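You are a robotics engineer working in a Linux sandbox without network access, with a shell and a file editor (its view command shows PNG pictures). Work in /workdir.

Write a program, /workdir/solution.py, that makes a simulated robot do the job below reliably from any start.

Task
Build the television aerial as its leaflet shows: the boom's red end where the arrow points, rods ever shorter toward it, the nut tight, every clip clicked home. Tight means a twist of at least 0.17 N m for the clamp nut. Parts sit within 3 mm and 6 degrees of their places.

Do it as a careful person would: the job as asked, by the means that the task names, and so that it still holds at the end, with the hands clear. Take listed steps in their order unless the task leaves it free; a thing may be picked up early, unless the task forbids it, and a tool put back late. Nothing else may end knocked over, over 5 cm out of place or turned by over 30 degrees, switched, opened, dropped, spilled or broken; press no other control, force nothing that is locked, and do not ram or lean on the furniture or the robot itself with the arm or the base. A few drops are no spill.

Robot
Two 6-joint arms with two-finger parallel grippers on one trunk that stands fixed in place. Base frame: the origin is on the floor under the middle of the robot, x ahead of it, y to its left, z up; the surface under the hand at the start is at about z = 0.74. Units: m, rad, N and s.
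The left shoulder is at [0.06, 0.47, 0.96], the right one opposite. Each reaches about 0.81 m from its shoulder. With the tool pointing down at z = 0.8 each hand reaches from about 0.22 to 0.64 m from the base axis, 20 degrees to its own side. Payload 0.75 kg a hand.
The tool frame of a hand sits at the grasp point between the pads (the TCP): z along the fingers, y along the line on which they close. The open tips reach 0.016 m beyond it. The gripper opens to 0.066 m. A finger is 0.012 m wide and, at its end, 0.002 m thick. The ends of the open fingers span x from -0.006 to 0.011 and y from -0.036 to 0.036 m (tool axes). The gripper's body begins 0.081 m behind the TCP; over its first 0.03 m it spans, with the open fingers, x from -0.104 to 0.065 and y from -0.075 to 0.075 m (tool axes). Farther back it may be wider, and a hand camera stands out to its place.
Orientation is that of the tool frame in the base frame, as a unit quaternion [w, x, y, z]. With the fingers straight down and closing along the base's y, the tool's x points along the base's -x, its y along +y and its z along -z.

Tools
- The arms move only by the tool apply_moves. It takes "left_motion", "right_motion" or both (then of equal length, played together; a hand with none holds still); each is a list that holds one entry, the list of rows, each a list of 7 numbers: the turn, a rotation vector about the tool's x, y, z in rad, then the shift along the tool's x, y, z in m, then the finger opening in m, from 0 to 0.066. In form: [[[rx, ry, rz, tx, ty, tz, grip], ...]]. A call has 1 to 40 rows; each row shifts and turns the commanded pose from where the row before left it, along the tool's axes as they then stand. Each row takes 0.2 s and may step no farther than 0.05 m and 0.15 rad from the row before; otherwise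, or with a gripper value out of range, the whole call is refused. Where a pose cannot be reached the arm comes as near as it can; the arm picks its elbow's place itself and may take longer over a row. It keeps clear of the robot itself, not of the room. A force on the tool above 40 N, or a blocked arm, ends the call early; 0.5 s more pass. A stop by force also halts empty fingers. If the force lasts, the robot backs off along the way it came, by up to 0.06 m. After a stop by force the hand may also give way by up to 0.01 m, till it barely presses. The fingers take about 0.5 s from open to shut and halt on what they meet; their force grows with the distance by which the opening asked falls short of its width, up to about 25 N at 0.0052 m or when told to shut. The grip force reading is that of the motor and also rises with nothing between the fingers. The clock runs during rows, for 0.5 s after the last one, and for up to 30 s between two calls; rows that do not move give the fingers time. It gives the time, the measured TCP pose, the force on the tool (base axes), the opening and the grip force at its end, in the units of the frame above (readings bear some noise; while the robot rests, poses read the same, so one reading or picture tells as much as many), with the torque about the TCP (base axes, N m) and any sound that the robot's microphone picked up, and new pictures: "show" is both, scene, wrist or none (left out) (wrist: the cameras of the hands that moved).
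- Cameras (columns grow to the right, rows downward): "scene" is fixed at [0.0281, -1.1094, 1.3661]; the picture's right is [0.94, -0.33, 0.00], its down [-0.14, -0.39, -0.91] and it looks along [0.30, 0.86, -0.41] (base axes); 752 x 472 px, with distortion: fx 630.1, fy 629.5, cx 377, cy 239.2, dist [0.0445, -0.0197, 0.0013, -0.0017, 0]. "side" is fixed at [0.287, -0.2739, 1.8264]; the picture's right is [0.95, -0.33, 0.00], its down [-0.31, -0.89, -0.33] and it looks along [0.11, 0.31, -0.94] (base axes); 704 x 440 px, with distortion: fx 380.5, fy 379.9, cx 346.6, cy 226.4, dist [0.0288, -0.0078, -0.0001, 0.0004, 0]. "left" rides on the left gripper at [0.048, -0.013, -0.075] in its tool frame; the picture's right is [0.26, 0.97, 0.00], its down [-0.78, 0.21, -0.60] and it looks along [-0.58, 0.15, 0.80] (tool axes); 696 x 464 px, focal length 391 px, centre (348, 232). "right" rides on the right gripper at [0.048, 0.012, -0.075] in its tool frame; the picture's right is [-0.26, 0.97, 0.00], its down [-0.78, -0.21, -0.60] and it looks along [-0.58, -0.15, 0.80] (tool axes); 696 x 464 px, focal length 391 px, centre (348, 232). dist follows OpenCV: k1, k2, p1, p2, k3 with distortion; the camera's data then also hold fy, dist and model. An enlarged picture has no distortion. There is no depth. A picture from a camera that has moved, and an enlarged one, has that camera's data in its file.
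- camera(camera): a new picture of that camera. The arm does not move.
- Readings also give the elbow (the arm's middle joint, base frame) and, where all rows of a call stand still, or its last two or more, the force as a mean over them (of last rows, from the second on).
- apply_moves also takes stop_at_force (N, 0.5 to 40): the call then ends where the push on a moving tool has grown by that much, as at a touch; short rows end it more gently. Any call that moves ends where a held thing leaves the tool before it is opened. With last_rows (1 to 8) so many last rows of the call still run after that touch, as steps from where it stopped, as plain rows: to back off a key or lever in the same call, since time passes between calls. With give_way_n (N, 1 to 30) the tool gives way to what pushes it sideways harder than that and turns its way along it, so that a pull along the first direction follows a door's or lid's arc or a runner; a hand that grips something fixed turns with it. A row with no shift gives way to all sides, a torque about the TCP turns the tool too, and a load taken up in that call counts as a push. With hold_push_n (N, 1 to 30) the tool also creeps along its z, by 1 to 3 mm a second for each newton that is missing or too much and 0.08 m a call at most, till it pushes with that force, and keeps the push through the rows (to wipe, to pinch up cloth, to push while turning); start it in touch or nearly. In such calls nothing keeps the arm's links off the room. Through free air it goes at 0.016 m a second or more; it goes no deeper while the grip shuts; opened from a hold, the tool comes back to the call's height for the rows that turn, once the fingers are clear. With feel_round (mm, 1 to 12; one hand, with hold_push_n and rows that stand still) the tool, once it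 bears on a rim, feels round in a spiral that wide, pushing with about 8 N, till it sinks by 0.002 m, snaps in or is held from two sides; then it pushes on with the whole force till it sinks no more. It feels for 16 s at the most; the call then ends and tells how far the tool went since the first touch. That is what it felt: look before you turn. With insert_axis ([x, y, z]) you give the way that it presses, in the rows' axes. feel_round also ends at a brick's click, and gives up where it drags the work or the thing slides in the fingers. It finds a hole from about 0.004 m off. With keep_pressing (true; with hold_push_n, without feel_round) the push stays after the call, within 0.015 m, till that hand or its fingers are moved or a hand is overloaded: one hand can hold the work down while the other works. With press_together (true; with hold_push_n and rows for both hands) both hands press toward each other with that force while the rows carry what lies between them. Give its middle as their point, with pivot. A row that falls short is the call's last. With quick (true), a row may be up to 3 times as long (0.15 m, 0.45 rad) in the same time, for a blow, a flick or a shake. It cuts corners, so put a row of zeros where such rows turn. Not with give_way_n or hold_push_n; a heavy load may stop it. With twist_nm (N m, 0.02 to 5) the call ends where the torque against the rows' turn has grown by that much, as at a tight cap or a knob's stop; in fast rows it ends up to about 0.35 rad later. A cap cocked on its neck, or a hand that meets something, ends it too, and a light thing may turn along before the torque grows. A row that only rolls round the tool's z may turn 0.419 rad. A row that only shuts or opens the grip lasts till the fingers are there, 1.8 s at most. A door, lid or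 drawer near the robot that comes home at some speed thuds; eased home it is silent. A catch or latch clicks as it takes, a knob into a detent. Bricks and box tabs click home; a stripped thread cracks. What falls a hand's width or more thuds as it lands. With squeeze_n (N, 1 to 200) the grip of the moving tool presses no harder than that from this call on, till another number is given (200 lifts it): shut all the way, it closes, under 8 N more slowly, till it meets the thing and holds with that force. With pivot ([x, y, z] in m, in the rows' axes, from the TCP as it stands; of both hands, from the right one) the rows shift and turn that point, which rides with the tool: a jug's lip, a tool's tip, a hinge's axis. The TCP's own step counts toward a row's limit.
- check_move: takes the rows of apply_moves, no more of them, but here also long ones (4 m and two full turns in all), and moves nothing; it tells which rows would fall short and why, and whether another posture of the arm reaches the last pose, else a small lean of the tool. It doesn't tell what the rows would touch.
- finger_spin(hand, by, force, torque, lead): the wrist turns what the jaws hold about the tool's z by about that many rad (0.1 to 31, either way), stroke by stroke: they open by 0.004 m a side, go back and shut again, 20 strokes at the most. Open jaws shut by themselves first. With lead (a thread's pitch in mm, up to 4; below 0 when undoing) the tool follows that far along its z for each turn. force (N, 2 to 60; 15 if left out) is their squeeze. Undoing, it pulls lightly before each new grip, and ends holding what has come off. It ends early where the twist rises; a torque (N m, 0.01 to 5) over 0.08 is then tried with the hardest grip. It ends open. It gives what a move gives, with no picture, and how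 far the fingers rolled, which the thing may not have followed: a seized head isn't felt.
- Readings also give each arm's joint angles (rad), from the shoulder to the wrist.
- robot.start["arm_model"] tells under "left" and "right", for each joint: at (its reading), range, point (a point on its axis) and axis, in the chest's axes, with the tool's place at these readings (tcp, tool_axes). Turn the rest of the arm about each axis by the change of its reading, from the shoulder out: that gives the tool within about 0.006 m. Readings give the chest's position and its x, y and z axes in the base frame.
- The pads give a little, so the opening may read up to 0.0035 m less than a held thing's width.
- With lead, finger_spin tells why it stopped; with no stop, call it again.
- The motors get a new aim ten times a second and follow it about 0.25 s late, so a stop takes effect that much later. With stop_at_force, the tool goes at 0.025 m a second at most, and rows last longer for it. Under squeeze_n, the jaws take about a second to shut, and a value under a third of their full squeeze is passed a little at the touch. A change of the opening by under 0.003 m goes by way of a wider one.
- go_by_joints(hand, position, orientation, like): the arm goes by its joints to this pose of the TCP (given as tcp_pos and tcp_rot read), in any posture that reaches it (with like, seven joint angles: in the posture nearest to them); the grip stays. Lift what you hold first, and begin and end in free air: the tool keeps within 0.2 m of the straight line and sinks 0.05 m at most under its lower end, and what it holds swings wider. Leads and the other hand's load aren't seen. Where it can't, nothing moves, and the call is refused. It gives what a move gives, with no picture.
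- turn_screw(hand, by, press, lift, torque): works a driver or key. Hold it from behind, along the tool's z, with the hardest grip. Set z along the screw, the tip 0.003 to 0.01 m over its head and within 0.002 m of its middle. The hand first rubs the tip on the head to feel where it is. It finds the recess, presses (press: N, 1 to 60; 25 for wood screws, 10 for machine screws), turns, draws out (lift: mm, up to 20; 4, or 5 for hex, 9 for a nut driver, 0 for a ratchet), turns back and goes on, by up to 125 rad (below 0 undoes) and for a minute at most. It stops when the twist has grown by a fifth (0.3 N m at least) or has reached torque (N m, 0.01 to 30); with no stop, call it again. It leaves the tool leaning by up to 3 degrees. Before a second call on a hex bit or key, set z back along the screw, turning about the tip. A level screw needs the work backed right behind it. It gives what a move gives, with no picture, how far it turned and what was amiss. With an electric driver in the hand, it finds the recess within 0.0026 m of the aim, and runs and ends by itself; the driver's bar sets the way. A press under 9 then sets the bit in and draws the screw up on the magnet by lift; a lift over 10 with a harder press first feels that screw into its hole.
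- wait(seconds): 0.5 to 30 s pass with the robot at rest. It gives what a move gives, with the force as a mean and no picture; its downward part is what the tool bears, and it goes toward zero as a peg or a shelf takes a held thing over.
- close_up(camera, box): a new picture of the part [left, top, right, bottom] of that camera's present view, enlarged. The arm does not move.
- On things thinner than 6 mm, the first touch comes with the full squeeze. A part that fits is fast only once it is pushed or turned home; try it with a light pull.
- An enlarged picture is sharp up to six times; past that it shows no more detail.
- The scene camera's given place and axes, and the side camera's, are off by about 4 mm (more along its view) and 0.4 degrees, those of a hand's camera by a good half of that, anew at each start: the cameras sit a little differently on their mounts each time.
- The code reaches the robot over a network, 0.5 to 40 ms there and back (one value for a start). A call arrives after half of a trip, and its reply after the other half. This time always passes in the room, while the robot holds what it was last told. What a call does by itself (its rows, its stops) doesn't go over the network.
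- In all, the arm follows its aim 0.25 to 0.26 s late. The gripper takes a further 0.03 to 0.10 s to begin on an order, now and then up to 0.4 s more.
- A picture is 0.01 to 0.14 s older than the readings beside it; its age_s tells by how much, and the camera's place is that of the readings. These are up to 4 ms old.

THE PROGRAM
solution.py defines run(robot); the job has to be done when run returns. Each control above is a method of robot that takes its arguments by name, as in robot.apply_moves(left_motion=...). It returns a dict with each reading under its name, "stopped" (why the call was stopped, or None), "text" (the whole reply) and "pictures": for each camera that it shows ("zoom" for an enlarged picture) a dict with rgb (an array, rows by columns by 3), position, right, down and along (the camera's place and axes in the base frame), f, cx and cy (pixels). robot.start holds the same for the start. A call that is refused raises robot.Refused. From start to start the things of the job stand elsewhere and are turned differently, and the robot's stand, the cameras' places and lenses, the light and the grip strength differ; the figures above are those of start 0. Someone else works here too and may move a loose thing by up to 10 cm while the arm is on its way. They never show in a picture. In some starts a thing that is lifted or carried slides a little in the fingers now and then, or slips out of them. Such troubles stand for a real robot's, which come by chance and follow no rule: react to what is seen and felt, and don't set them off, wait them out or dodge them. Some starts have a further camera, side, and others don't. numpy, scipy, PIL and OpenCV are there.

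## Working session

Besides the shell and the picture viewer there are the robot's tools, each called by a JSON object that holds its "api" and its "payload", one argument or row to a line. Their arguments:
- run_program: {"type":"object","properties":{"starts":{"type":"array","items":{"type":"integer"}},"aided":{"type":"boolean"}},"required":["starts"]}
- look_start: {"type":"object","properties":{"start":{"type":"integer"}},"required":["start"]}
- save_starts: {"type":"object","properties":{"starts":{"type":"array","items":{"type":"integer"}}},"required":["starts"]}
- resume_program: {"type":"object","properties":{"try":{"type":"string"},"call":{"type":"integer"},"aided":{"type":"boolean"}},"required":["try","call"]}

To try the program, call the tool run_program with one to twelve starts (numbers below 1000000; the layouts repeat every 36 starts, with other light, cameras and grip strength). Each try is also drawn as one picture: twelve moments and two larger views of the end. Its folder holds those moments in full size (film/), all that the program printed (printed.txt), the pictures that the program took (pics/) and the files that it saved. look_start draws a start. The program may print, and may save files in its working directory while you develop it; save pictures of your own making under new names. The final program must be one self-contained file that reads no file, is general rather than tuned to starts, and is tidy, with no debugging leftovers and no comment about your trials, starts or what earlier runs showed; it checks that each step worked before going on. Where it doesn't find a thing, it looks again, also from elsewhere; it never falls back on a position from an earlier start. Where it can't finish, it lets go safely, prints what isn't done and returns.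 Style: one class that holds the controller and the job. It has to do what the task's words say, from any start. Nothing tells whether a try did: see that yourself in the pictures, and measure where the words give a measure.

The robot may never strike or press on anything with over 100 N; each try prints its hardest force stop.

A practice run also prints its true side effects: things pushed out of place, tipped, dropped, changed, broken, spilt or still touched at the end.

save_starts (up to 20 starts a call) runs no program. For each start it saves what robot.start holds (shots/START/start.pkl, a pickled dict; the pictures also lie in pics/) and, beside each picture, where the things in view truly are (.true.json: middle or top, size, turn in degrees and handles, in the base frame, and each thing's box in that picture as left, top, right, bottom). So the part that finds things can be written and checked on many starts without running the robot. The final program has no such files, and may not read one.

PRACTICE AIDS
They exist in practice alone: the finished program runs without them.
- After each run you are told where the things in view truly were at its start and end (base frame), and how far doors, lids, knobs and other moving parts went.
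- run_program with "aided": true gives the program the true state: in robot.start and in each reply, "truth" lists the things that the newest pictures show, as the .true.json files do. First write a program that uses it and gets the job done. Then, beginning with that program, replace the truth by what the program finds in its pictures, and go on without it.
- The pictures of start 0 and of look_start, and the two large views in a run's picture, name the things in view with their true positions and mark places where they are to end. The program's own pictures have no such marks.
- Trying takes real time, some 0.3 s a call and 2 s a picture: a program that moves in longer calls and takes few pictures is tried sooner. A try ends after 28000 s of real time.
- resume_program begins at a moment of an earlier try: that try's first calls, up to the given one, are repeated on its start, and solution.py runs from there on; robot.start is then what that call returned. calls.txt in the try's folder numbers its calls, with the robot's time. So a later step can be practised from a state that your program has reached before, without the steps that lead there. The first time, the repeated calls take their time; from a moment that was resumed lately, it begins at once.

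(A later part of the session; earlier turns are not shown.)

```bash
cd /workdir && cat src/57_find.py src/58_search.py
```

```text
    # ---------------------------------------------------------- finding parts

    def plan_view(self, views, height):
        """The views merged into one picture of the bench from above, sharp at this height, and one of their edges."""
        total, count = np.zeros((*BENCH.shape[:2], 4), np.float32), np.zeros(BENCH.shape[:2], np.float32)
        for view in views:
            pixels = np.float32(self.project(view, BENCH + Z * height))
            inside = cv2.erode(self.free_mask(view), np.ones((7, 7)), borderValue=0)
            weight = cv2.remap(cv2.blur(inside, (15, 15)) * (inside > 0), pixels, None, cv2.INTER_LINEAR) / 255
            weight = np.float32(weight / ((BENCH + Z * height - view.camera[:3, 3]) ** 2).sum(2) ** 2)
            layers = np.dstack([self.colours(view), cv2.blur(self.edges(view).max(0), (3, 3))])
            total += weight[..., None] * cv2.remap(layers, pixels, None, cv2.INTER_LINEAR)
            count += weight
        total /= np.maximum(count, 1e-3)[..., None]
        edges = total[..., 3] / 255
        return Record(picture=total[..., :3].copy(), edges=edges, known=count > 1, threaded=self.threaded(edges))

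    @staticmethod
    def threaded(edges):
        """How much each place looks like a plain block with a rod coming out on both sides."""
        def along(first, last, aside=0):
            kernel = np.zeros((53, 53), np.float32)
            cv2.line(kernel, *(np.int32(26.5 + axes @ [length, aside]) for length in (first, last)), 1)
            return cv2.filter2D(edges, -1, kernel / kernel.sum())

        best = np.zeros_like(edges)
        for angle in np.linspace(0, np.pi, 30, endpoint=False):
            axes = turn(Z * angle)[:2, :2]
            around = np.maximum(along(-3, 3), (along(-24, 24, 6) + along(-24, 24, -6)) / 2)
            best = np.maximum(best, np.minimum(along(8, 24), along(-8, -24)) - around)
        return best

    @staticmethod
    def spots(mark, plans, allowed):
        """Places where the paint of a landmark stands out, the most striking first."""
        size, best = mark.size / CELL, np.zeros(BENCH.shape[:2], np.float32)
        for plan in plans:
            like = likeness(plan.picture, mark.paint, True) * plan.known
            blurred = cv2.GaussianBlur(np.log(plan.picture + 20), None, size / 3)
            xx, yy, xy = (cv2.Sobel(blurred, -1, *order) * size ** 2 / 4 for order in ((2, 0), (0, 2), (1, 1)))
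            blob = np.sqrt(np.maximum((xx * yy - xy ** 2).sum(2), 0)).clip(0, 0.6)
            inner, outer = (cv2.GaussianBlur(like, None, size * share) for share in (0.3, 0.9))
            striking = np.maximum(inner - outer, 0) + inner * blob
            if mark.on_rod:
                striking = striking / 4 + inner * cv2.GaussianBlur(plan.threaded, None, 1) * 4
            best = np.maximum(best, striking)
        best *= allowed
        peaks = np.argwhere((best == cv2.dilate(best, np.ones((9, 9)))) & (best > 0.05))
        return BENCH[tuple(peaks[np.argsort(-best[tuple(peaks.T)])].T)]

    def edges(self, view):
        """For each of eight directions, how much each pixel is on an edge that faces that way."""
        if "edges" not in view.cache:
            image = cv2.GaussianBlur(self.colours(view), None, 0.7)
            across, down = (cv2.Sobel(image, -1, *order) / 4 for order in ((1, 0), (0, 1)))
            a, b, c = ((first * second).mean(2) for first, second in ((across, across), (down, down), (across, down)))
            strength = np.hypot(a - b, 2 * c)
            merit = strength / (strength + image.mean(2) + 20)
            angle = np.arctan2(2 * c, a - b)
            view.cache["edges"] = np.uint8([255 * merit * np.maximum(np.cos(angle - step * np.pi / 4), 0) ** 2
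                                            for step in range(8)])
        return view.cache["edges"]

    def edge_maps(self, view, paint):
        """For each direction, how near each pixel is to an edge of this paint."""
        if paint not in view.cache:
            like = cv2.dilate(likeness(self.colours(view), paint), np.ones((3, 3)))
            maps = [cv2.blur(cv2.dilate(np.uint8(edges * like), np.ones((3, 3))), (3, 3)) for edges in self.edges(view)]
            view.cache[paint] = np.where(self.free_mask(view), maps, BLANK).astype(np.uint8)
        return view.cache[paint]

    def scan(self, shape, poses, shifts, views):
        """How well the silhouette of a shape meets edges, at each of these poses with each of these shifts."""
        along = shape.end - shape.start
        lengths = np.linalg.norm(along, axis=1) * np.sqrt(PAINT_TRUST[shape.paint])
        edges = np.flatnonzero(lengths > 0.0012)
        middles, scores = (shape.start + shape.end)[edges] / 2, np.zeros((len(poses), len(shifts)))
        axes, places = poses[:, :3, :3], poses[:, :3, 3]
        for view in views:
            eyes = np.einsum("nji,nj->ni", axes, view.camera[:3, 3] - places)
            first, second = (eyes @ normals[edges].T > (normals[edges] * middles).sum(1)
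                             for normals in (shape.first, shape.second))
            which, edge = np.nonzero((first != second) | (first & shape.flat[edges]))
            points = np.einsum("nij,nj->ni", axes[which], middles[edge]) + places[which]
            pixels = self.project(view, points)
            run = self.project(view, points + np.einsum("nij,nj->ni", axes[which], along[edges[edge]]) * 0.1) - pixels
            weights = np.linalg.norm(run, axis=1) * 10 * np.sqrt(PAINT_TRUST[shape.paint[edges[edge]]])
            direction = np.round(np.arctan2(run[:, 0], -run[:, 1]) * 8 / np.pi).astype(int) % 8
            middle = np.median(points, axis=0)
            offsets = np.round(self.project(view, middle + shifts) - self.project(view, middle)).astype(int)
            inside = np.all((pixels + offsets.min(0) > 0) & (pixels + offsets.max(0) < view.size - 1), axis=1)
            width, height = view.size
            index = direction * height * width + np.round(pixels).astype(int) @ [1, width]
            for paint in np.unique(shape.paint):
                chosen = np.flatnonzero(inside & (shape.paint[edges[edge]] == paint))
                values = self.edge_maps(view, paint).ravel()[index[chosen, None] + offsets @ [1, width]]
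                cells = which[chosen], np.arange(len(chosen))
                totals = csr_matrix((weights[chosen], cells), (len(poses), len(chosen)))
                scores += totals @ (values - np.float32(BLANK))
        return scores / 255

    def best_views(self, views, point, count=4):
        """The views that show a point most clearly."""
        def worth(view):
            around = self.project(view, point + 0.015 * np.array([X, Y, -X, -Y, 0 * Z]))
            free = cv2.remap(self.free_mask(view), np.float32(around)[None], None, cv2.INTER_NEAREST).mean() / 255
            return free ** 2 / np.linalg.norm(point - view.camera[:3, 3]) * (free > 0.5)

        return [view for view in sorted(views, key=worth, reverse=True)[:count] if worth(view)]

    def guesses(self, part, shape, spot, scene):
        """The likeliest poses of a part with its landmark near a spot, for each way that it can lie, with scores."""
        step = min(0.005 / np.linalg.norm(shape.skin[:, :2] - part.landmark.point[:2], axis=1).max(), 0.2)
        reach = np.arange(-part.landmark.reach, part.landmark.reach + 0.001, 0.0025)
        shifts = np.array([(x, y, z) for x in reach for y in reach for z in scene.floors])
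        views, found = self.best_views(scene.views, spot + Z * (self.table + 0.015), 3), []
        for up in (up for up in (Z, *part.sides, *part.slants) if up[2] >= 0 or part.lost):
            resting, poses = turn(upright(up)), []
            level = self.table - (shape.skin @ resting[2]).min()
            span = 2 * np.pi / len(part.turns) if abs(up[2]) == 1 else 2 * np.pi
            for angle in np.linspace(0, span, int(span / step) + 1, endpoint=False):
                axes = turn(Z * angle) @ resting
                poses.append(frame((spot - axes @ part.landmark.point) * [1, 1, 0] + Z * level, axes))
            scores = self.scan(shape, np.array(poses), shifts, views)
            found += self.distinct([(row.max(), shifted(pose, shifts[row.argmax()]))
                                    for pose, row in zip(poses, scores)], 2)
        return found

    @staticmethod
    def distinct(guesses, count):
        """The best few of these scored poses that differ from each other."""
        found = []
        for score, pose in sorted(guesses, key=lambda guess: -guess[0]):
            if all(np.linalg.norm(difference(pose, other) / np.repeat([0.008, 0.3], 3)) > 1 for _, other in found):
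                found.append((score, pose))
                if len(found) == count:
                    break
        return found

    @staticmethod
    def lying_weight(part, pose, shift, lean, yaw):
        """The weight of the pose of a part that lies on the bench. The boom lies flat on its long faces."""
        weight = weight_of(shift, [lean, lean, yaw])
        weight[3:, 3:] += (part.name == "boom") * np.outer(pose[:3, 0], pose[:3, 0]) / 0.005 ** 2
        return weight

    def refine(self, part, shape, pose, views):
        """Fits a guess, lying level or aslant, and says how much of the pictures that explains."""
        around, results = self.bodies(*self.family(part)), []
        views = views if shape.radius > 0.1 else self.best_views(views, apply(pose, shape.centre), 5)
        for lean, reaches in ((0.15, (8, 6, 4, 3)), (0.004, (6, 4, 3)))[:1 + (np.linalg.norm(lean_of(pose)) < 0.01)]:
            found = self.fit(shape, pose, views, self.lying_weight(part, pose, 0.004, lean, 0.15), around, reaches)
            found.merit = (1.1 if lean < 0.1 else 1) * (found.met.sum() - 0.2 * found.shown.sum())
            results.append(found)
        return max(results, key=lambda found: found.merit)

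    def scene_of(self, views, floors=FLOORS):
        """Views, the heights at which things may lie in them, and their plan views at such heights."""
        plans = [self.plan_view(views, self.table + floor + 0.009) for floor in floors]
        return Record(views=views, floors=floors, plans=plans)

    def has_its_colour(self, part, pose, views):
        """Whether the block of a rod has its own colour, rather than that of another rod."""
        point = apply(pose, part.landmark.point)
        paints = [other.landmark.paint for other in self.parts.values() if other.landmark.on_rod]
        patches = [cv2.getRectSubPix(view.rgb, (5, 5), self.project(view, point).tolist()) * self.gain(view)
                   for view in self.best_views(views, point)]
        votes = likeness(np.reshape(patches, (-1, 1, 3)), paints).sum(0)
        return paints[votes.argmax()] == part.landmark.paint

    def has_hole_on_top(self, knob, pose, views):
        """Whether the views show a dark hole in what should be the knob's plain top, or none in its underside."""
        votes, centre = 0.0, apply(pose, knob.shape.centre)
        for view in self.best_views(views, centre, 9):
            found = self.fit(knob.shape, pose, [view], weight_of(0.002, 0.03), self.bodies(knob))
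            facing = unit(view.camera[:3, 3] - centre) @ pose[:3, 2]
            if abs(facing) > 0.35 and found.score > knob.landmark.score:
                end = found.seen[0] @ frame(Z * knob.shape.high[2] * (facing > 0))
                rings = apply(end, np.pad([circle(3), circle(13)], ((0, 0), (0, 0), (0, 1))) * MM)
                middle, rim = cv2.remap(view.rgb, np.float32(self.project(view, rings)), None, cv2.INTER_LINEAR).mean(2)
                votes += facing * np.clip((0.9 - middle.min() / np.median(rim)) / 0.07, -1, 1)
        return votes > 0.2

    def is_overturned(self, part, pose, views):
        """Whether a part that looks much the same both ways lies the other way round than at this pose.

        The boom gives no sign. On its side, it has tumbled off its cradle with its top ahead."""
        if part.name == "knob":
            return self.has_hole_on_top(part, pose, views)
        if part.name in ("nut", "cover"):
            this, other = (self.refine(part, part.shape, way, views) for way in (pose, overturned(part, pose)))
            return other.merit > this.merit + 2 * len(this.seen)
        if part.name != "boom" or tilt(pose) < 0.8:
            return False
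        lay_on_side = part.pose is not None and tilt(part.pose) > 0.8
        ahead = part.pose[:3, 2] if lay_on_side else (pose - self.fixtures["cradle"].pose)[:3, 3]
        return pose[:3, 2] @ ahead < 0

    def find(self, part, scene, allowed, seeds=(), effort=1):
        """Looks for a part in the allowed cells and at the seeds, notes its pose and says whether it is there."""
        shape, allowed = self.whole_shape(part), np.uint8(allowed)
        for view in scene.views:
            view.cache = {key: kept for key, kept in view.cache.items() if isinstance(key, str) or key in shape.paint}
        for other in self.parts.values():
            if other.pose is not None and other.name not in [member.name for member in self.family(part)]:
                points = apply(other.pose, other.shape.skin)
                is_floor = other.base is None and PLATE in scene.floors
                allowed[cells_of(points[points[:, 2] > self.table + PLATE + 0.005] if is_floor else points)] = 0
        for mirage in part.mirages:
            allowed[np.linalg.norm((BENCH - mirage)[..., :2], axis=2) < 0.02] = 0
        spots = self.spots(part.landmark, scene.plans, cv2.erode(allowed, np.ones((3, 3))))
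        guesses = [guess for spot in (*seeds, *spots[:part.landmark.tries * effort])
                   for guess in self.guesses(part, shape, spot * [1, 1, 0], scene)
                   if not part.landmark.on_rod or self.has_its_colour(part, guess[1], scene.views)]
        guesses = self.distinct(guesses, 8 + 4 * effort)
        results = [self.refine(part, shape, pose, scene.views)
                   for score, pose in guesses if score > 0.4 * guesses[0][0]]
        self.found = (spots, guesses, results)  #DEV
        others = [apply(pose, other.centre) for other, pose in self.bodies(*self.family(part), *self.fixtures.values())]
        best = max((found for found in results if found.score > part.landmark.score and all(
            np.linalg.norm(apply(found.pose, part.shape.centre) - centre) > 0.01 for centre in others)),
            key=lambda found: found.merit, default=None)
        if best:
            self.note('find', part, best, np.zeros(1))  #DEV
            swapped = self.is_overturned(part, best.pose, scene.views)
            self.say('   swapped', part.name) if swapped else None  #DEV
            self.put(part, overturned(part, best.pose) if swapped else best.pose)
            part.lost = False
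        return best is not None

    def find_fixture(self, fixture, scene):
        """Finds a board by its paint and its outline."""
        plan, shape, guesses = scene.plans[0], fixture.shape, []
        logs = np.log(plan.picture + 8) - PAINT_TABLE[shape.paint[0], :3]
        like = np.exp(-(logs.mean(2) / 0.35) ** 2 - (logs.std(2) / 0.05) ** 2) * plan.known
        for angle in np.radians(np.arange(-20, 20.5)):
            inside, outline = np.zeros((2, 201, 201), np.float32)
            corners = shape.high * [(1, 1, 0), (-1, 1, 0), (-1, -1, 0), (1, -1, 0)] @ turn(Z * angle).T
            corners = np.int32(corners[:, 1::-1] / CELL + 100.5)
            cv2.fillConvexPoly(inside, corners, 1)
            cv2.polylines(outline, [corners], True, 1, 2)
            response = (cv2.filter2D(like, -1, inside) * cv2.filter2D(plan.edges.clip(0, 0.3), -1, outline)
                        * (BENCH[..., 0] < 0.6))
            place = BENCH[np.unravel_index(response.argmax(), response.shape)]
            guesses.append((response.max(), frame(place + Z * self.table, turn(Z * angle))))
        found = self.fit(shape, max(guesses, key=lambda guess: guess[0])[1], scene.views,
                         weight_of([0.006, 0.006, 0.002], [0.004, 0.004, 0.03]), self.bodies(fixture), (12, 8, 5, 3))
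        self.note('fixture', fixture, found, np.zeros(1))  #DEV
        self.found = found  #DEV
        if found.score > 0.35:
            fixture.pose = frame([*found.pose[:2, 3], self.table], turn(Z * heading(found.pose)))

    def zone(self):
        """The cells of the bench that belong to this job, up to the leaflet."""
        x, y = BENCH[..., 0], np.abs(BENCH[..., 1] - self.station)
        return (y < 0.49) & (x < np.where(y < 0.23, 0.68, 0.78))

    def find_bench(self, scene):
        """Finds the foot, and with it the height of the bench, and the fixtures; says whether all are there."""
        foot, fixtures = self.parts["foot"], self.fixtures
        if foot.pose is None and not any(self.find(foot, scene, self.zone(), effort=effort) for effort in (1, 4)):
            return False
        self.table = foot.pose[2, 3]
        for fixture in fixtures.values():
            if fixture.pose is None:
                self.find_fixture(fixture, scene)
        if any(fixture.pose is None for fixture in fixtures.values()):
            return False
        self.station = (fixtures["pink mat"].pose[1, 3] + fixtures["cream mat"].pose[1, 3]) / 2
        return True

    def find_parts(self, scene):
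        """Looks for each part that is missing: first on its own side of the bench, then all over."""
        rib = apply(self.fixtures["pink mat"].pose, RIB)
        missing = [part for part in self.parts.values() if part.pose is None]
        for part in sorted(missing, key=lambda part: (part.landmark.on_rod, -part.shape.radius)):
            side = 0 if part.name == "boom" else 1 if "director" in part.name else -1
            usual = self.zone() & (side * (BENCH[..., 1] - self.station) > -0.13) & (part.name != "washer")
            if not self.find(part, scene, usual, [rib] * (part.name == "washer")):
                self.find(part, scene, self.zone(), effort=4)
        washer, mat = self.parts["washer"], self.fixtures["pink mat"]
        if washer.pose is not None and np.linalg.norm((washer.pose[:3, 3] - rib)[:2]) < 0.005:
            mat.pose = shifted(mat.pose, (washer.pose[:3, 3] - rib) * [1, 1, 0])

    def look_over(self):
        """Calibrates the arms and finds everything, looking again from elsewhere for what is missing."""
        views = self.survey()
        self.calibrate(views)
        for turned in (0.7, -0.5, None):
            scene = self.scene_of(views)
            if self.find_bench(scene):
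                self.find_parts(scene)
                if turned is None or all(part.pose is not None for part in self.parts.values()):
                    return
            if turned is not None:
                views = self.survey(0.0, turned)
        raise RuntimeError("the foot, the mats and the cradle are not all to be seen")

    def look_around(self, point, ways):
        """Views of the places around a point, with the hand that is nearer to it."""
        arm = min(self.arms.values(), key=lambda arm: np.linalg.norm(arm.shoulder - point))
        facing, views = np.arctan2(*(point - arm.shoulder)[1::-1]), []
        for ahead, aside, yaw, lean in ways:
            target = (point + turn(Z * facing) @ [ahead, aside, 0]) * [1, 1, 0] + Z * self.table
            goal = self.viewpoint(arm, target, 0.27, facing + yaw, lean)
            goal = shifted(goal, Z * max(self.top() + 0.05 - goal[2, 3], 0))
            self.travel(arm, goal, OPEN, show="wrist")
            views.append(self.latest_view(arm))
        return views

    def search(self, part):
        """Looks for a part around where it was last, then over the whole bench."""
        floors = (*FLOORS, PLATE) if part.base else FLOORS[:1]
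        self.sited &= part.base is not None
        if part.pose is not None:
            last, seat = apply(part.pose, part.landmark.point), self.home(part, self.parts["foot"].pose)
            views = self.look_around(last, CLOSE_LOOKS)
            if part.fitting is not None and self.sits_home(part, views):
                part.lost = False
                return
            base = self.parts.get(part.base)
            if self.pops and part.fitting is not None and base.clicks and not self.sits_home(base, views):
                part.lost, base.lost = False, True
                return
            part.fitting, self.tight = None, self.tight and part.name != "nut"
            was_at_seat = part.base is not None and bool(np.linalg.norm((part.pose - seat)[:3, 3]) < 0.05)
            scene = self.scene_of(views, (*floors, *[seat[2, 3] - self.table] * was_at_seat))
            near = np.linalg.norm((BENCH - last)[..., :2], axis=2) < 0.13 + part.shape.radius
            if self.find(part, scene, near & self.zone(), [last], effort=2):
                return
            part.mirages.append(last)
        for turned in (0.3, -0.5):
            for arm in self.arms.values():
                self.park(arm)
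            scene = self.scene_of(self.survey(max(self.top() - self.table - 0.08, 0), turned), floors)
            if self.find(part, scene, self.zone(), effort=4):
                return
            part.mirages.clear()
        raise RuntimeError(f"the {part.name} is nowhere to be seen")
```

```bash
cd /workdir && cat src/60_plan.py src/65_foot.py
```

```text
    # ------------------------------------------------- what is where, and room

    def put(self, part, pose):
        """Notes where a part is, and with it all that is fitted to it."""
        part.pose = pose
        for other in self.parts.values():
            if other.base == part.name and other.fitting is not None:
                self.put(other, pose @ other.fitting)

    def family(self, part):
        """A part and all that is fitted to it."""
        return [part] + [member for other in self.parts.values()
                         if other.base == part.name and other.fitting is not None for member in self.family(other)]

    def whole_shape(self, part):
        family = self.family(part)
        if len(family) == 1:
            return part.shape
        return shape_of(*[moved(piece, inverse(part.pose) @ member.pose)
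                          for member in family for piece in member.pieces])

    def bodies(self, *without):
        """The shape and pose of each thing that has been found, but for these. What serves as floor may be grazed."""
        names = [part.name for part in without]
        floors = [*self.fixtures, *["foot"] * (names == ["washer"])]
        return [(thing.shape, shifted(thing.pose, -Z * GRAZE * (thing.name in floors)))
                for thing in (*self.parts.values(), *self.fixtures.values())
                if thing.pose is not None and thing.name not in names]

    def top(self, *without):
        """The height of the highest thing on the bench, but for these."""
        return max([self.table + 0.09] + [apply(pose, shape.skin)[:, 2].max() for shape, pose in self.bodies(*without)])

    def relief(self, bodies):
        """The height of these bodies over each cell of the bench."""
        heights = np.zeros(BENCH.shape[:2], np.float32)
        solids = [apply(pose, corners) for shape, pose in bodies for corners in shape.corners]
        for corners in sorted(solids, key=lambda corners: corners[:, 2].max()):
            outline = cv2.convexHull(np.int32(np.column_stack(cells_of(corners)[::-1])))
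            cv2.fillConvexPoly(heights, outline, max(corners[:, 2].max() - self.table, MM))
        return heights

    def floors(self, points, margin):
        """The least and the greatest height of the floor within a margin of each point."""
        floor = self.relief([(fixture.shape, fixture.pose) for fixture in self.fixtures.values()])
        return -widened(-floor, margin)[cells_of(points)], widened(floor, margin)[cells_of(points)]

    def home(self, part, site):
        """The pose of a part in the finished aerial, with the foot at a site."""
        if part.base is None:
            return site
        return self.home(self.parts[part.base], site) @ (part.seat if part.fitting is None else part.fitting)

    def seats(self, part, site):
        """All the poses at which a part is home."""
        return np.array([self.home(part, site) @ frame(axes=turn(Z * angle)) for angle in part.turns])

    def hand_gap(self, tool, opening, bodies):
        """The least distance of the hand from these bodies, up to a limit."""
        hand, gap = [*self.fingers(tool, opening), (PALM, tool)], 0.012
        for shape, pose in hand:
            for body in bodies:
                apart = np.linalg.norm(apply(pose, shape.centre) - apply(body[1], body[0].centre))
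                if apart < shape.radius + body[0].radius:
                    gap = gap_between((shape, pose), body, gap)
        return gap

    def way_in(self, tool, opening, bodies):
        """The least distance of the hand from these bodies and from the bench, as it comes in to a pose."""
        fingers, palm = lowest_of_hand(tool, opening)
        gap = min(fingers + GRAZE - self.table, palm - self.table)
        for back, width in ((0, opening), (0.012, opening), (0.03, opening), (HOVER, OPEN)):
            if gap > 0:
                gap = min(gap, self.hand_gap(tool @ frame(-Z * back), width, bodies))
        return gap

    # -------------------------------------------------------------- planning

    def strain(self, poses, grips):
        """How awkward it is to hold a part at each pose with each grip; infinite where that cannot be done."""
        arms, tools = list(self.arms.values()), poses[..., None, :, :] @ grips.tool
        shoulders = np.array([arm.shoulder for arm in arms])[grips.hand]
        positions = tools[..., :3, 3] - shoulders
        spare = REACH - np.linalg.norm(positions - tools[..., :3, 2] * WRIST + 0.03 * Z, axis=-1)
        lean, costs = np.pi - tilt(tools), np.full(tools.shape[:-2], np.inf)
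        chosen = np.nonzero((spare > 0.008) & (lean < 1.25))
        if len(chosen[0]):
            zeros = np.array([arm.calibration[:6] for arm in arms])[grips.hand[chosen[-1]]]
            joints = wrap(solve_joints(positions[chosen], tools[chosen][:, :3, :3]) - zeros)
            room = np.minimum(joints - JOINT_LOW, JOINT_HIGH - joints).min(1)
            fingers, palm = lowest_of_hand(tools[chosen], grips.width[chosen[-1]] + 0.006)
            apart = gap_to_robot(tools[chosen], shoulders[chosen[-1]])
            cost = ((lean[chosen] / 0.45) ** 2 + 2 * np.exp(-spare[chosen] / 0.02)
                    + 3 * np.exp(-np.abs(room) / 0.07) + 6 * np.exp(-np.abs(apart) / 0.004))
            clear = (apart > 0) & (room > 0.04) & (np.minimum(fingers + GRAZE, palm) > self.table)
            costs[chosen] = np.where(clear, cost, np.inf)
        return costs

    @staticmethod
    def cheap_grips(grips, costs, count=None):
        """The cheapest of these grips that have a finite cost, with that cost."""
        order = np.argsort(costs)[:count]
        return pick(Record(**{**vars(grips), "cost": costs}), order[np.isfinite(costs[order])])

    def is_on_rib(self, part):
        off = apply(inverse(self.fixtures["pink mat"].pose), part.pose[:3, 3]) - RIB
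        return part.name == "washer" and np.all(np.abs(off) < (0.024, 0.006, 0.004))

    def pickups(self, part):
        """The grips with which the arms can reach a part where it is. Failures make like and awkward ones dearer.

        Over the rib the fingers must close square to it, or they lift the mat too."""
        grips = part.grips
        costs = grips.cost + self.strain(part.pose, grips) * (1 + 0.5 * len(part.spoiled))
        if self.is_on_rib(part):
            costs[np.abs(grips.tool[:, 0, 1]) > 0.01] = np.inf
        for grip in part.spoiled:
            costs += 1.5 * (grips.hand == grip.hand) * (np.abs(grips.tool - grip.tool).max((1, 2)) < 0.3)
        return self.cheap_grips(grips, costs)

    @staticmethod
    def crowding(gap):
        return 3 * np.exp(-gap / 0.002) if gap > 0 else np.inf

    def intrusion(self, tool):
        """What it costs if the hand, on its way in to a pose, comes near the leaflet or the neighbour's things."""
        place = frame([0, self.station, self.table])
        leaflet, neighbour = (min(self.hand_gap(tool @ frame(-Z * back), OPEN, [(shape, place)]) for back in (0, HOVER))
                              for shape in (LEAFLET, NEIGHBOUR))
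        return 400 * max(0.01 - leaflet, 0) + 2000 * max(0.005 - neighbour, 0)

    def best_opening(self, tool, width, others):
        """What the lack of room costs the hand around a thing of this width, and the opening that suits best."""
        return min((self.crowding(self.way_in(tool, width + spare, others)) + cost, width + spare)
                   for spare, cost in ((0.018, 0), (0.012, 0.3), (0.007, 1)))

    def approach(self, part, grip, others):
        """What the lack of room costs when a part is gripped where it is, and the best opening to come in with."""
        tool, own = part.pose @ grip.tool, [(member.shape, member.pose) for member in self.family(part)]
        if min(self.hand_gap(tool, grip.width + 0.004, own),
               self.hand_gap(tool, grip.width - 0.002, others) + 0.001) < 0:
            return np.inf, OPEN
        cost, opening = self.best_opening(tool, grip.width, others)
        return cost + self.intrusion(tool), opening

    def cheapest(self, part, grips, goals, costs, further=None):
        """The best grip and goal for which the hand is clear at both ends, given their other costs, if any.

        What a goal costs beyond that may be told by a function of its number."""
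        others, best, openings, beyond = self.bodies(*self.family(part)), None, {}, set()
        for count in range(300 if costs.size else 0):
            row, column = np.unravel_index(costs.argmin(), costs.shape)
            if costs[row, column] + 0.3 + 0.02 * count + 0.05 * len(beyond) ** 2 >= (best.cost if best else np.inf):
                break
            grip = pick(grips, column)
            if column not in openings:
                cost, openings[column] = self.approach(part, grip, others)
                costs[:, column] += cost
                continue
            tool = goals[row] @ grip.tool
            cost = self.crowding(self.way_in(tool, grip.width + 0.006, others)) + self.intrusion(tool)
            if further and row not in beyond and cost < np.inf:
                beyond.add(row)
                more = further(row)
                costs[np.linalg.norm(goals[:, :3, 3] - goals[row, :3, 3], axis=1) < 0.03] += 0.2 * np.clip(more, 0, 10)
                costs[row] += more
            cost, costs[row, column] = cost + costs[row, column], np.inf
            if cost < (best.cost if best else np.inf):
                best = Record(cost=cost, arm=self.arms[HANDS[grip.hand]], grip=grip, opening=openings[column],
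                              goal=goals[row], rest=None, number=row)
        return best

    def plan(self, part, seats):
        """The best way to take a part straight to one of its seats, if any."""
        grips = self.pickups(part)
        grips = pick(grips, grips.seats)
        return self.cheapest(part, grips, seats, grips.cost + 2 * self.strain(seats, grips))

    def plan_in_place(self, part):
        """The best way to grip a part where it is, if any."""
        grips = self.pickups(part)
        return self.cheapest(part, grips, part.pose[None], grips.cost[None].copy())

    @staticmethod
    def standing(part, axes, tip=np.zeros(3)):
        """The pose of a part that stands at the origin with these axes, or is tipped from there over an edge."""
        points = part.shape.skin @ axes.T
        edge = points[(points @ turn(tip)[2]).argmin()]
        return frame(edge * [1, 1, 0] - turn(tip) @ edge, turn(tip) @ axes)

    def places(self, part, rest, keep_out):
        """Free spots with a level floor for a part at rest, and a cost for how hemmed in each is."""
        points = apply(rest, part.shape.skin[::len(part.shape.skin) // 150 + 1])
        if part.name == "boom":
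            spots = self.fixtures["cradle"].pose @ spread_over([0], np.arange(-3, 4) * 0.025, (-np.pi / 2, np.pi / 2))
            spots[:, 2, 3] += FLOORS[-1]
        else:
            spots = self.fixtures["cradle"].pose @ spread_over(
                np.arange(-3, 14) * 0.025, np.arange(-18, 19) * 0.025, np.radians(np.arange(0, 360, 30)))
            (low, high), base = self.floors(apply_each(spots, points), 0.01), points[:, 2] < 0.003
            level = high[:, base].max(1)
            spots[:, 2, 3] += level
            spots = spots[(low[:, base].min(1) > level - MM) & ((high - points[:, 2]).max(1) < level + MM)]
        taken = self.relief(self.bodies(*self.family(part), *self.fixtures.values()))
        if keep_out:
            taken, spots = taken + keep_out.floor, spots[~keep_out.air[cells_of(spots[:, :3, 3])]]
        taken += (BENCH[..., 0] < 0.25) | (BENCH[..., 0] > 0.635) | (np.abs(BENCH[..., 1] - self.station) > 0.46)
        room = cv2.distanceTransform(np.uint8(taken == 0), cv2.DIST_L2, 5) * CELL
        gaps = room[cells_of(apply_each(spots, points))].min(1)
        spots, gaps = spots[gaps > 0.008], gaps[gaps > 0.008]
        return spots, 2 * np.exp(-gaps / 0.012) + 2 * np.exp(-room[cells_of(spots[:, :3, 3])] / 0.025)

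    @staticmethod
    def leaning(held, grips, floor=0.0):
        """What the hand's lean costs with each grip, for a part on a floor this high; infinite if it cannot be."""
        lean = np.pi - tilt(held @ grips.tool)
        fingers, palm = lowest_of_hand(held @ grips.tool, grips.width + 0.006)
        return np.where((lean < 1.25) & (np.minimum(fingers + GRAZE, palm) > -floor), (lean / 0.45) ** 2, np.inf)

    @staticmethod
    def better_axes(part, pose):
        """How to set down a part from this pose: upright, or from upside down on one of its sides."""
        if pose[2, 2] > -0.7:
            return [np.eye(3)]
        return [turn(upright(side)) @ turn(Z * angle) for side in part.sides if side[2] == 0
                for angle in part.turns[::len(part.turns) // 6 or 1]]

    def righting(self, part, pose, grips):
        """What it costs with each grip to set down a part more upright than it is at this pose."""
        if pose[2, 2] > 0.7:
            return np.zeros(len(grips.cost))
        return np.min([self.leaning(self.standing(part, axes, tip), grips) + 50 * tip @ tip
                       for axes in self.better_axes(part, pose) for tip in (0 * Z, *part.tips)], 0)

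    def prospects(self, part, rest, spots, seats, bodies):
        """A hopeful guess at what it costs to bring a part to its seat, from resting at each of these spots."""
        grips, poses = pick(part.grips, part.grips.seats), spots @ rest
        costs = grips.cost + 2 * self.strain(seats, grips)
        for column in np.argsort(costs.min(0))[:80]:
            tool, width = seats[costs[:, column].argmin()] @ grips.tool[column], grips.width[column]
            costs[:, column] += self.crowding(self.way_in(tool, width + 0.006, bodies)) - 100
        direct = self.cheap_grips(grips, np.where(costs.min(0) < 0, costs.min(0) + 100, np.inf), 24)
        leans = self.leaning(rest, part.grips)
        onward = self.cheap_grips(part.grips, part.grips.cost + self.righting(part, rest, part.grips) + leans, 24)
        onward.cost -= self.leaning(rest, onward)
        direct, onward = ((some.cost + self.strain(poses, some)).min(1, initial=np.inf) for some in (direct, onward))
        return np.minimum(direct, self.detour(poses, seats) + onward)

    @staticmethod
    def detour(poses, seats):
        """A guess at the cost of a part that will have to be set down once more on its way."""
        return 22 + 10 * tilt(poses) + 30 * np.linalg.norm(poses[..., :2, 3] - seats[0, :2, 3], axis=-1)

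    @contextmanager
    def supposing(self, poses):
        """Lets the planning see the parts at these poses."""
        actual = {name: self.parts[name].pose for name in poses}
        for name, pose in poses.items():
            self.parts[name].pose = pose
        yield
        for name, pose in actual.items():
            self.parts[name].pose = pose

    def outlook(self, part, seats):
        """What it costs to bring a part to its seat, straight or by way of another place."""
        plan, detour = self.plan(part, seats), self.detour(part.pose, seats)
        cost = plan.cost if plan else np.inf
        if cost > detour:
            grips = self.pickups(part)
            plan = self.cheapest(part, grips, part.pose[None], grips.cost + self.righting(part, part.pose, grips)[None])
        return min(cost, detour + plan.cost) if plan else cost

    def stage(self, part, seats, keep_out=None):
        """The best way to set a part down where it can be taken to its seat from, if any.

        It can be kept out of cells on the floor and in the air, and be placed with a view to the future."""
        grips, plans = self.pickups(part), []
        lying = turn(lean_of(part.pose)) @ part.pose[:3, :3]
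        future = keep_out.future if keep_out else {}
        others = [] if keep_out else self.bodies(*self.family(part))

        def further(row):
            with self.supposing({**future, part.name: spots[row] @ rest}):
                return self.outlook(part, seats) - hopes[row]

        for axes in [*self.better_axes(part, lying), *[lying] * bool(lying[2, 2] < 0.5)]:
            rest = self.standing(part, axes)
            spots, crowded = self.places(part, rest, keep_out)
            if not len(spots):
                continue
            hopes = self.prospects(part, rest, spots, seats, others)
            for tip in [0 * Z, *(part.tips if axes[2, 2] > lying[2, 2] + 0.5 else ())]:
                held = self.standing(part, axes, tip)
                ease = grips.cost + self.leaning(held, grips, spots[:, 2, 3].max() - self.table)
                some = pick(grips, np.argsort(ease)[:min(np.isfinite(ease).sum(), 60)])
                costs = some.cost + self.strain(spots @ held, some) + (hopes + crowded + 50 * tip @ tip)[:, None]
                if costs.min(initial=np.inf) < min([plan.cost for plan in plans], default=np.inf):
                    plan = self.cheapest(part, some, spots @ held, costs, further)
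                    if plan:
                        plan.rest = spots[plan.number] @ rest
                        plans.append(plan)
        return min(plans, key=lambda plan: plan.cost, default=None)

    def level(self, part):
        """Makes a part's pose agree with the floor that it lies on."""
        points = apply(part.pose, part.shape.skin)
        most, least = (points[:, 2] - self.table - self.floors(points, 0.004)).min(1)
        excess = np.clip(0, least, most)
        self.put(part, shifted(part.pose, -Z * excess * (abs(excess) < 0.009)))
        if self.is_on_rib(part):
            part.pose = frame(part.pose[:3, 3], self.fixtures["pink mat"].pose[:3, :3])

    def make_room(self, part):
        """A loose part that hems this one in, and the plan that moves it away."""
        site, around = self.parts["foot"].pose, widened(self.relief([(part.shape, part.pose)]), 0.05)
        gaps = {other.name: gap_between((part.shape, part.pose), (other.shape, other.pose), 0.05)
                for other in self.loose_parts() if other is not part}
        for other in (self.parts[name] for name in sorted(gaps, key=gaps.get) if gaps[name] < 0.05):
            self.level(other)
            plan = self.stage(other, self.seats(other, site), self.keep_out(other, site, around))
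            if plan:
                return other, plan
        part.lost = True
        raise RuntimeError(f"no arm can get at the {part.name}")

    def route(self, part):
        """The next step toward a part's seat, as the part to move and its plan.

        It goes straight there if that is easy enough, else to a better place on the bench."""
        self.level(part)
        seats = self.seats(part, self.parts["foot"].pose)
        direct = self.plan(part, seats)
        if direct and direct.cost < 7 + 4 * part.shifts:
            return part, direct
        staged = self.stage(part, seats)
        if direct and not (staged and staged.cost + 6 < direct.cost):
            return part, direct
        return (part, staged) if staged else self.make_room(part)

    # ------------------------------------------------------- placing the foot

    def foot_gaps(self, poses, thing):
        """How far the foot's plate is from a thing, at each of these level poses."""
        points = apply(thing.pose, thing.shape.skin[::len(thing.shape.skin) // 200 + 1])
        places = poses[..., 0, 3] + 1j * poses[..., 1, 3]
        local = np.complex64(points[:, 0] + 1j * points[:, 1] - places[..., None])
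        local *= np.exp(-1j * heading(poses))[..., None]
        length, width, _ = self.parts["foot"].shape.high
        return np.maximum(np.abs(local.real) - length, np.abs(local.imag) - width).min(-1)

    def in_the_way(self, paths, thing, margin):
        """Whether the foot closes in on a thing along each of these paths."""
        gaps = self.foot_gaps(paths, thing)
        return gaps.min(-1) < np.minimum(margin, gaps[..., 0] - 0.002)

    def site_costs(self, poses, margin):
        """How poor a site to build at each pose of the foot is.

        The arrow points left, and the foot is as far left as the right hand still gets over knob and nut."""
        spans = np.linalg.norm((poses @ self.parts["knob"].seat)[:, :2, 3] - self.arms["right"].shoulder[:2], axis=1)
        costs = ((np.maximum(spans - 0.55, 0) / 0.015) ** 2 + (wrap(heading(poses) - 1.53) / 0.15) ** 2
                 - 30 * poses[:, 1, 3] + 20 * poses[:, 0, 3])
        for fixture in self.fixtures.values():
            costs += 1000 * np.maximum(margin - self.foot_gaps(poses, fixture), 0)
        return costs

    def sites(self):
        """The good sites to build at, the best first, and their costs."""
        poses = spread_over(np.arange(0.39, 0.54, 0.005), np.arange(-0.16, 0.02, 0.01), np.radians((80, 85, 90, 95)))
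        poses[:, 2, 3] = self.table
        costs = self.site_costs(poses, 0.014)
        order = np.argsort(costs)[:(costs < costs.min() + 1.2).sum()]
        return poses[order], costs[order]

    def next_leg(self, sites, site_costs, stuck):
        """The best slide of the foot to one of the sites, or to where that is easier from, if any."""
        foot = self.parts["foot"]
        goals = spread_over(np.arange(0.42, 0.57, 0.02), np.arange(-0.15, 0.16, 0.03) + self.station / 2,
                            [*np.radians(np.arange(0, 360, 15)), heading(foot.pose)])
        yaws = np.abs(wrap(heading(goals) - heading(sites[0])))
        spun = np.stack([goals @ frame(axes=turn(Z * angle)) for angle in np.radians(range(0, 180, 30))], 1)
        hemmed = np.any([self.foot_gaps(spun, fixture).min(1) < 0.008 for fixture in self.fixtures.values()], 0)
        distances = np.linalg.norm(goals[:, :2, 3] - sites[0, :2, 3], axis=1)
        costs = np.r_[site_costs - site_costs[0], 14 + 8 * yaws + 40 * distances + 10 * hemmed * (yaws > 0.3)]
        goals = np.concatenate([sites, goals])
        goals[:, 2, 3] = foot.pose[2, 3]
        for thing in (*self.fixtures.values(), *stuck):
            clear = ~self.in_the_way(glide(foot.pose, goals), thing, 0.008)
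            goals, costs = goals[clear], costs[clear]
        paths = glide(foot.pose, goals)
        costs[np.abs(goals - foot.pose).max((1, 2)) < 0.03] += 10
        for part in self.loose_parts():
            costs += 2 * self.in_the_way(paths, part, 0.01)
        grips = self.pickups(foot)
        return self.cheapest(foot, grips, goals, grips.cost + self.strain(paths[:, 1:], grips).max(1) + costs[:, None])

    def loose_parts(self):
        """The parts that lie on the bench, the largest first."""
        parts = [part for part in self.parts.values() if part.base and part.pose is not None and part.fitting is None]
        return sorted(parts, key=lambda part: -part.shape.radius)

    def keep_out(self, part, site, swept):
        """Where a part should not lie: in the foot's way, or under what will have been built when its turn comes."""
        earlier = list(self.parts.values())[:list(self.parts).index(part.name)]
        future = {other.name: self.home(other, site) for other in earlier}
        built = self.relief([(other.shape, future[other.name]) for other in earlier])
        room = cv2.distanceTransform(np.uint8(built == 0), cv2.DIST_L2, 5) * CELL
        return Record(floor=widened(swept, 0.008), air=room < 0.035, room=room, future=future)

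    def gets_hemmed_in(self, part, keep_out):
        """Whether what is built before it will make a part hard to get at."""
        room = keep_out.room[cells_of(part.pose[:3, 3])]
        if not 0.025 < room < 0.08:
            return room < 0.08
        with self.supposing(keep_out.future):
            plan = self.plan_in_place(part)
        return not plan or plan.cost > 3

    def foot_step(self):
        """The next step in bringing the foot to a site and clearing that: a part and its plan, or none when done."""
        foot, (sites, costs), stuck = self.parts["foot"], self.sites(), []
        begun = self.parts["boom"].fitting is not None
        there = self.site_costs(foot.pose[None], 0.0)[0] < costs[0] + (6 if begun else 2.5)
        while True:
            leg = None if there else self.next_leg(sites, costs, stuck)
            if not (leg or there or begun):
                raise RuntimeError("the foot cannot be drawn to where the arms can build on it")
            path = glide(foot.pose, (leg.goal if leg else foot.pose)[None])[0]
            site = sites[0] if leg and self.site_costs(path[-1:], 0.0)[0] > costs[0] + 2.5 else path[-1]
            swept = self.relief([(foot.shape, pose) for pose in (*path, *glide(path[-1], site[None])[0])])
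            for part in self.loose_parts():
                self.level(part)
                blocks, keep_out = leg and self.in_the_way(path, part, 0.01), self.keep_out(part, site, swept)
                needs_cradle = part.name == "boom" and tilt(part.pose) > 0.8
                if blocks or needs_cradle or self.gets_hemmed_in(part, keep_out):
                    plan = part.shifts < 2 + 2 * bool(blocks) and self.stage(part, self.seats(part, site), keep_out)
                    if plan:
                        return part, plan
                    if blocks:
                        stuck.append(part)
                        break
            else:
                return (foot, leg) if leg else None
```

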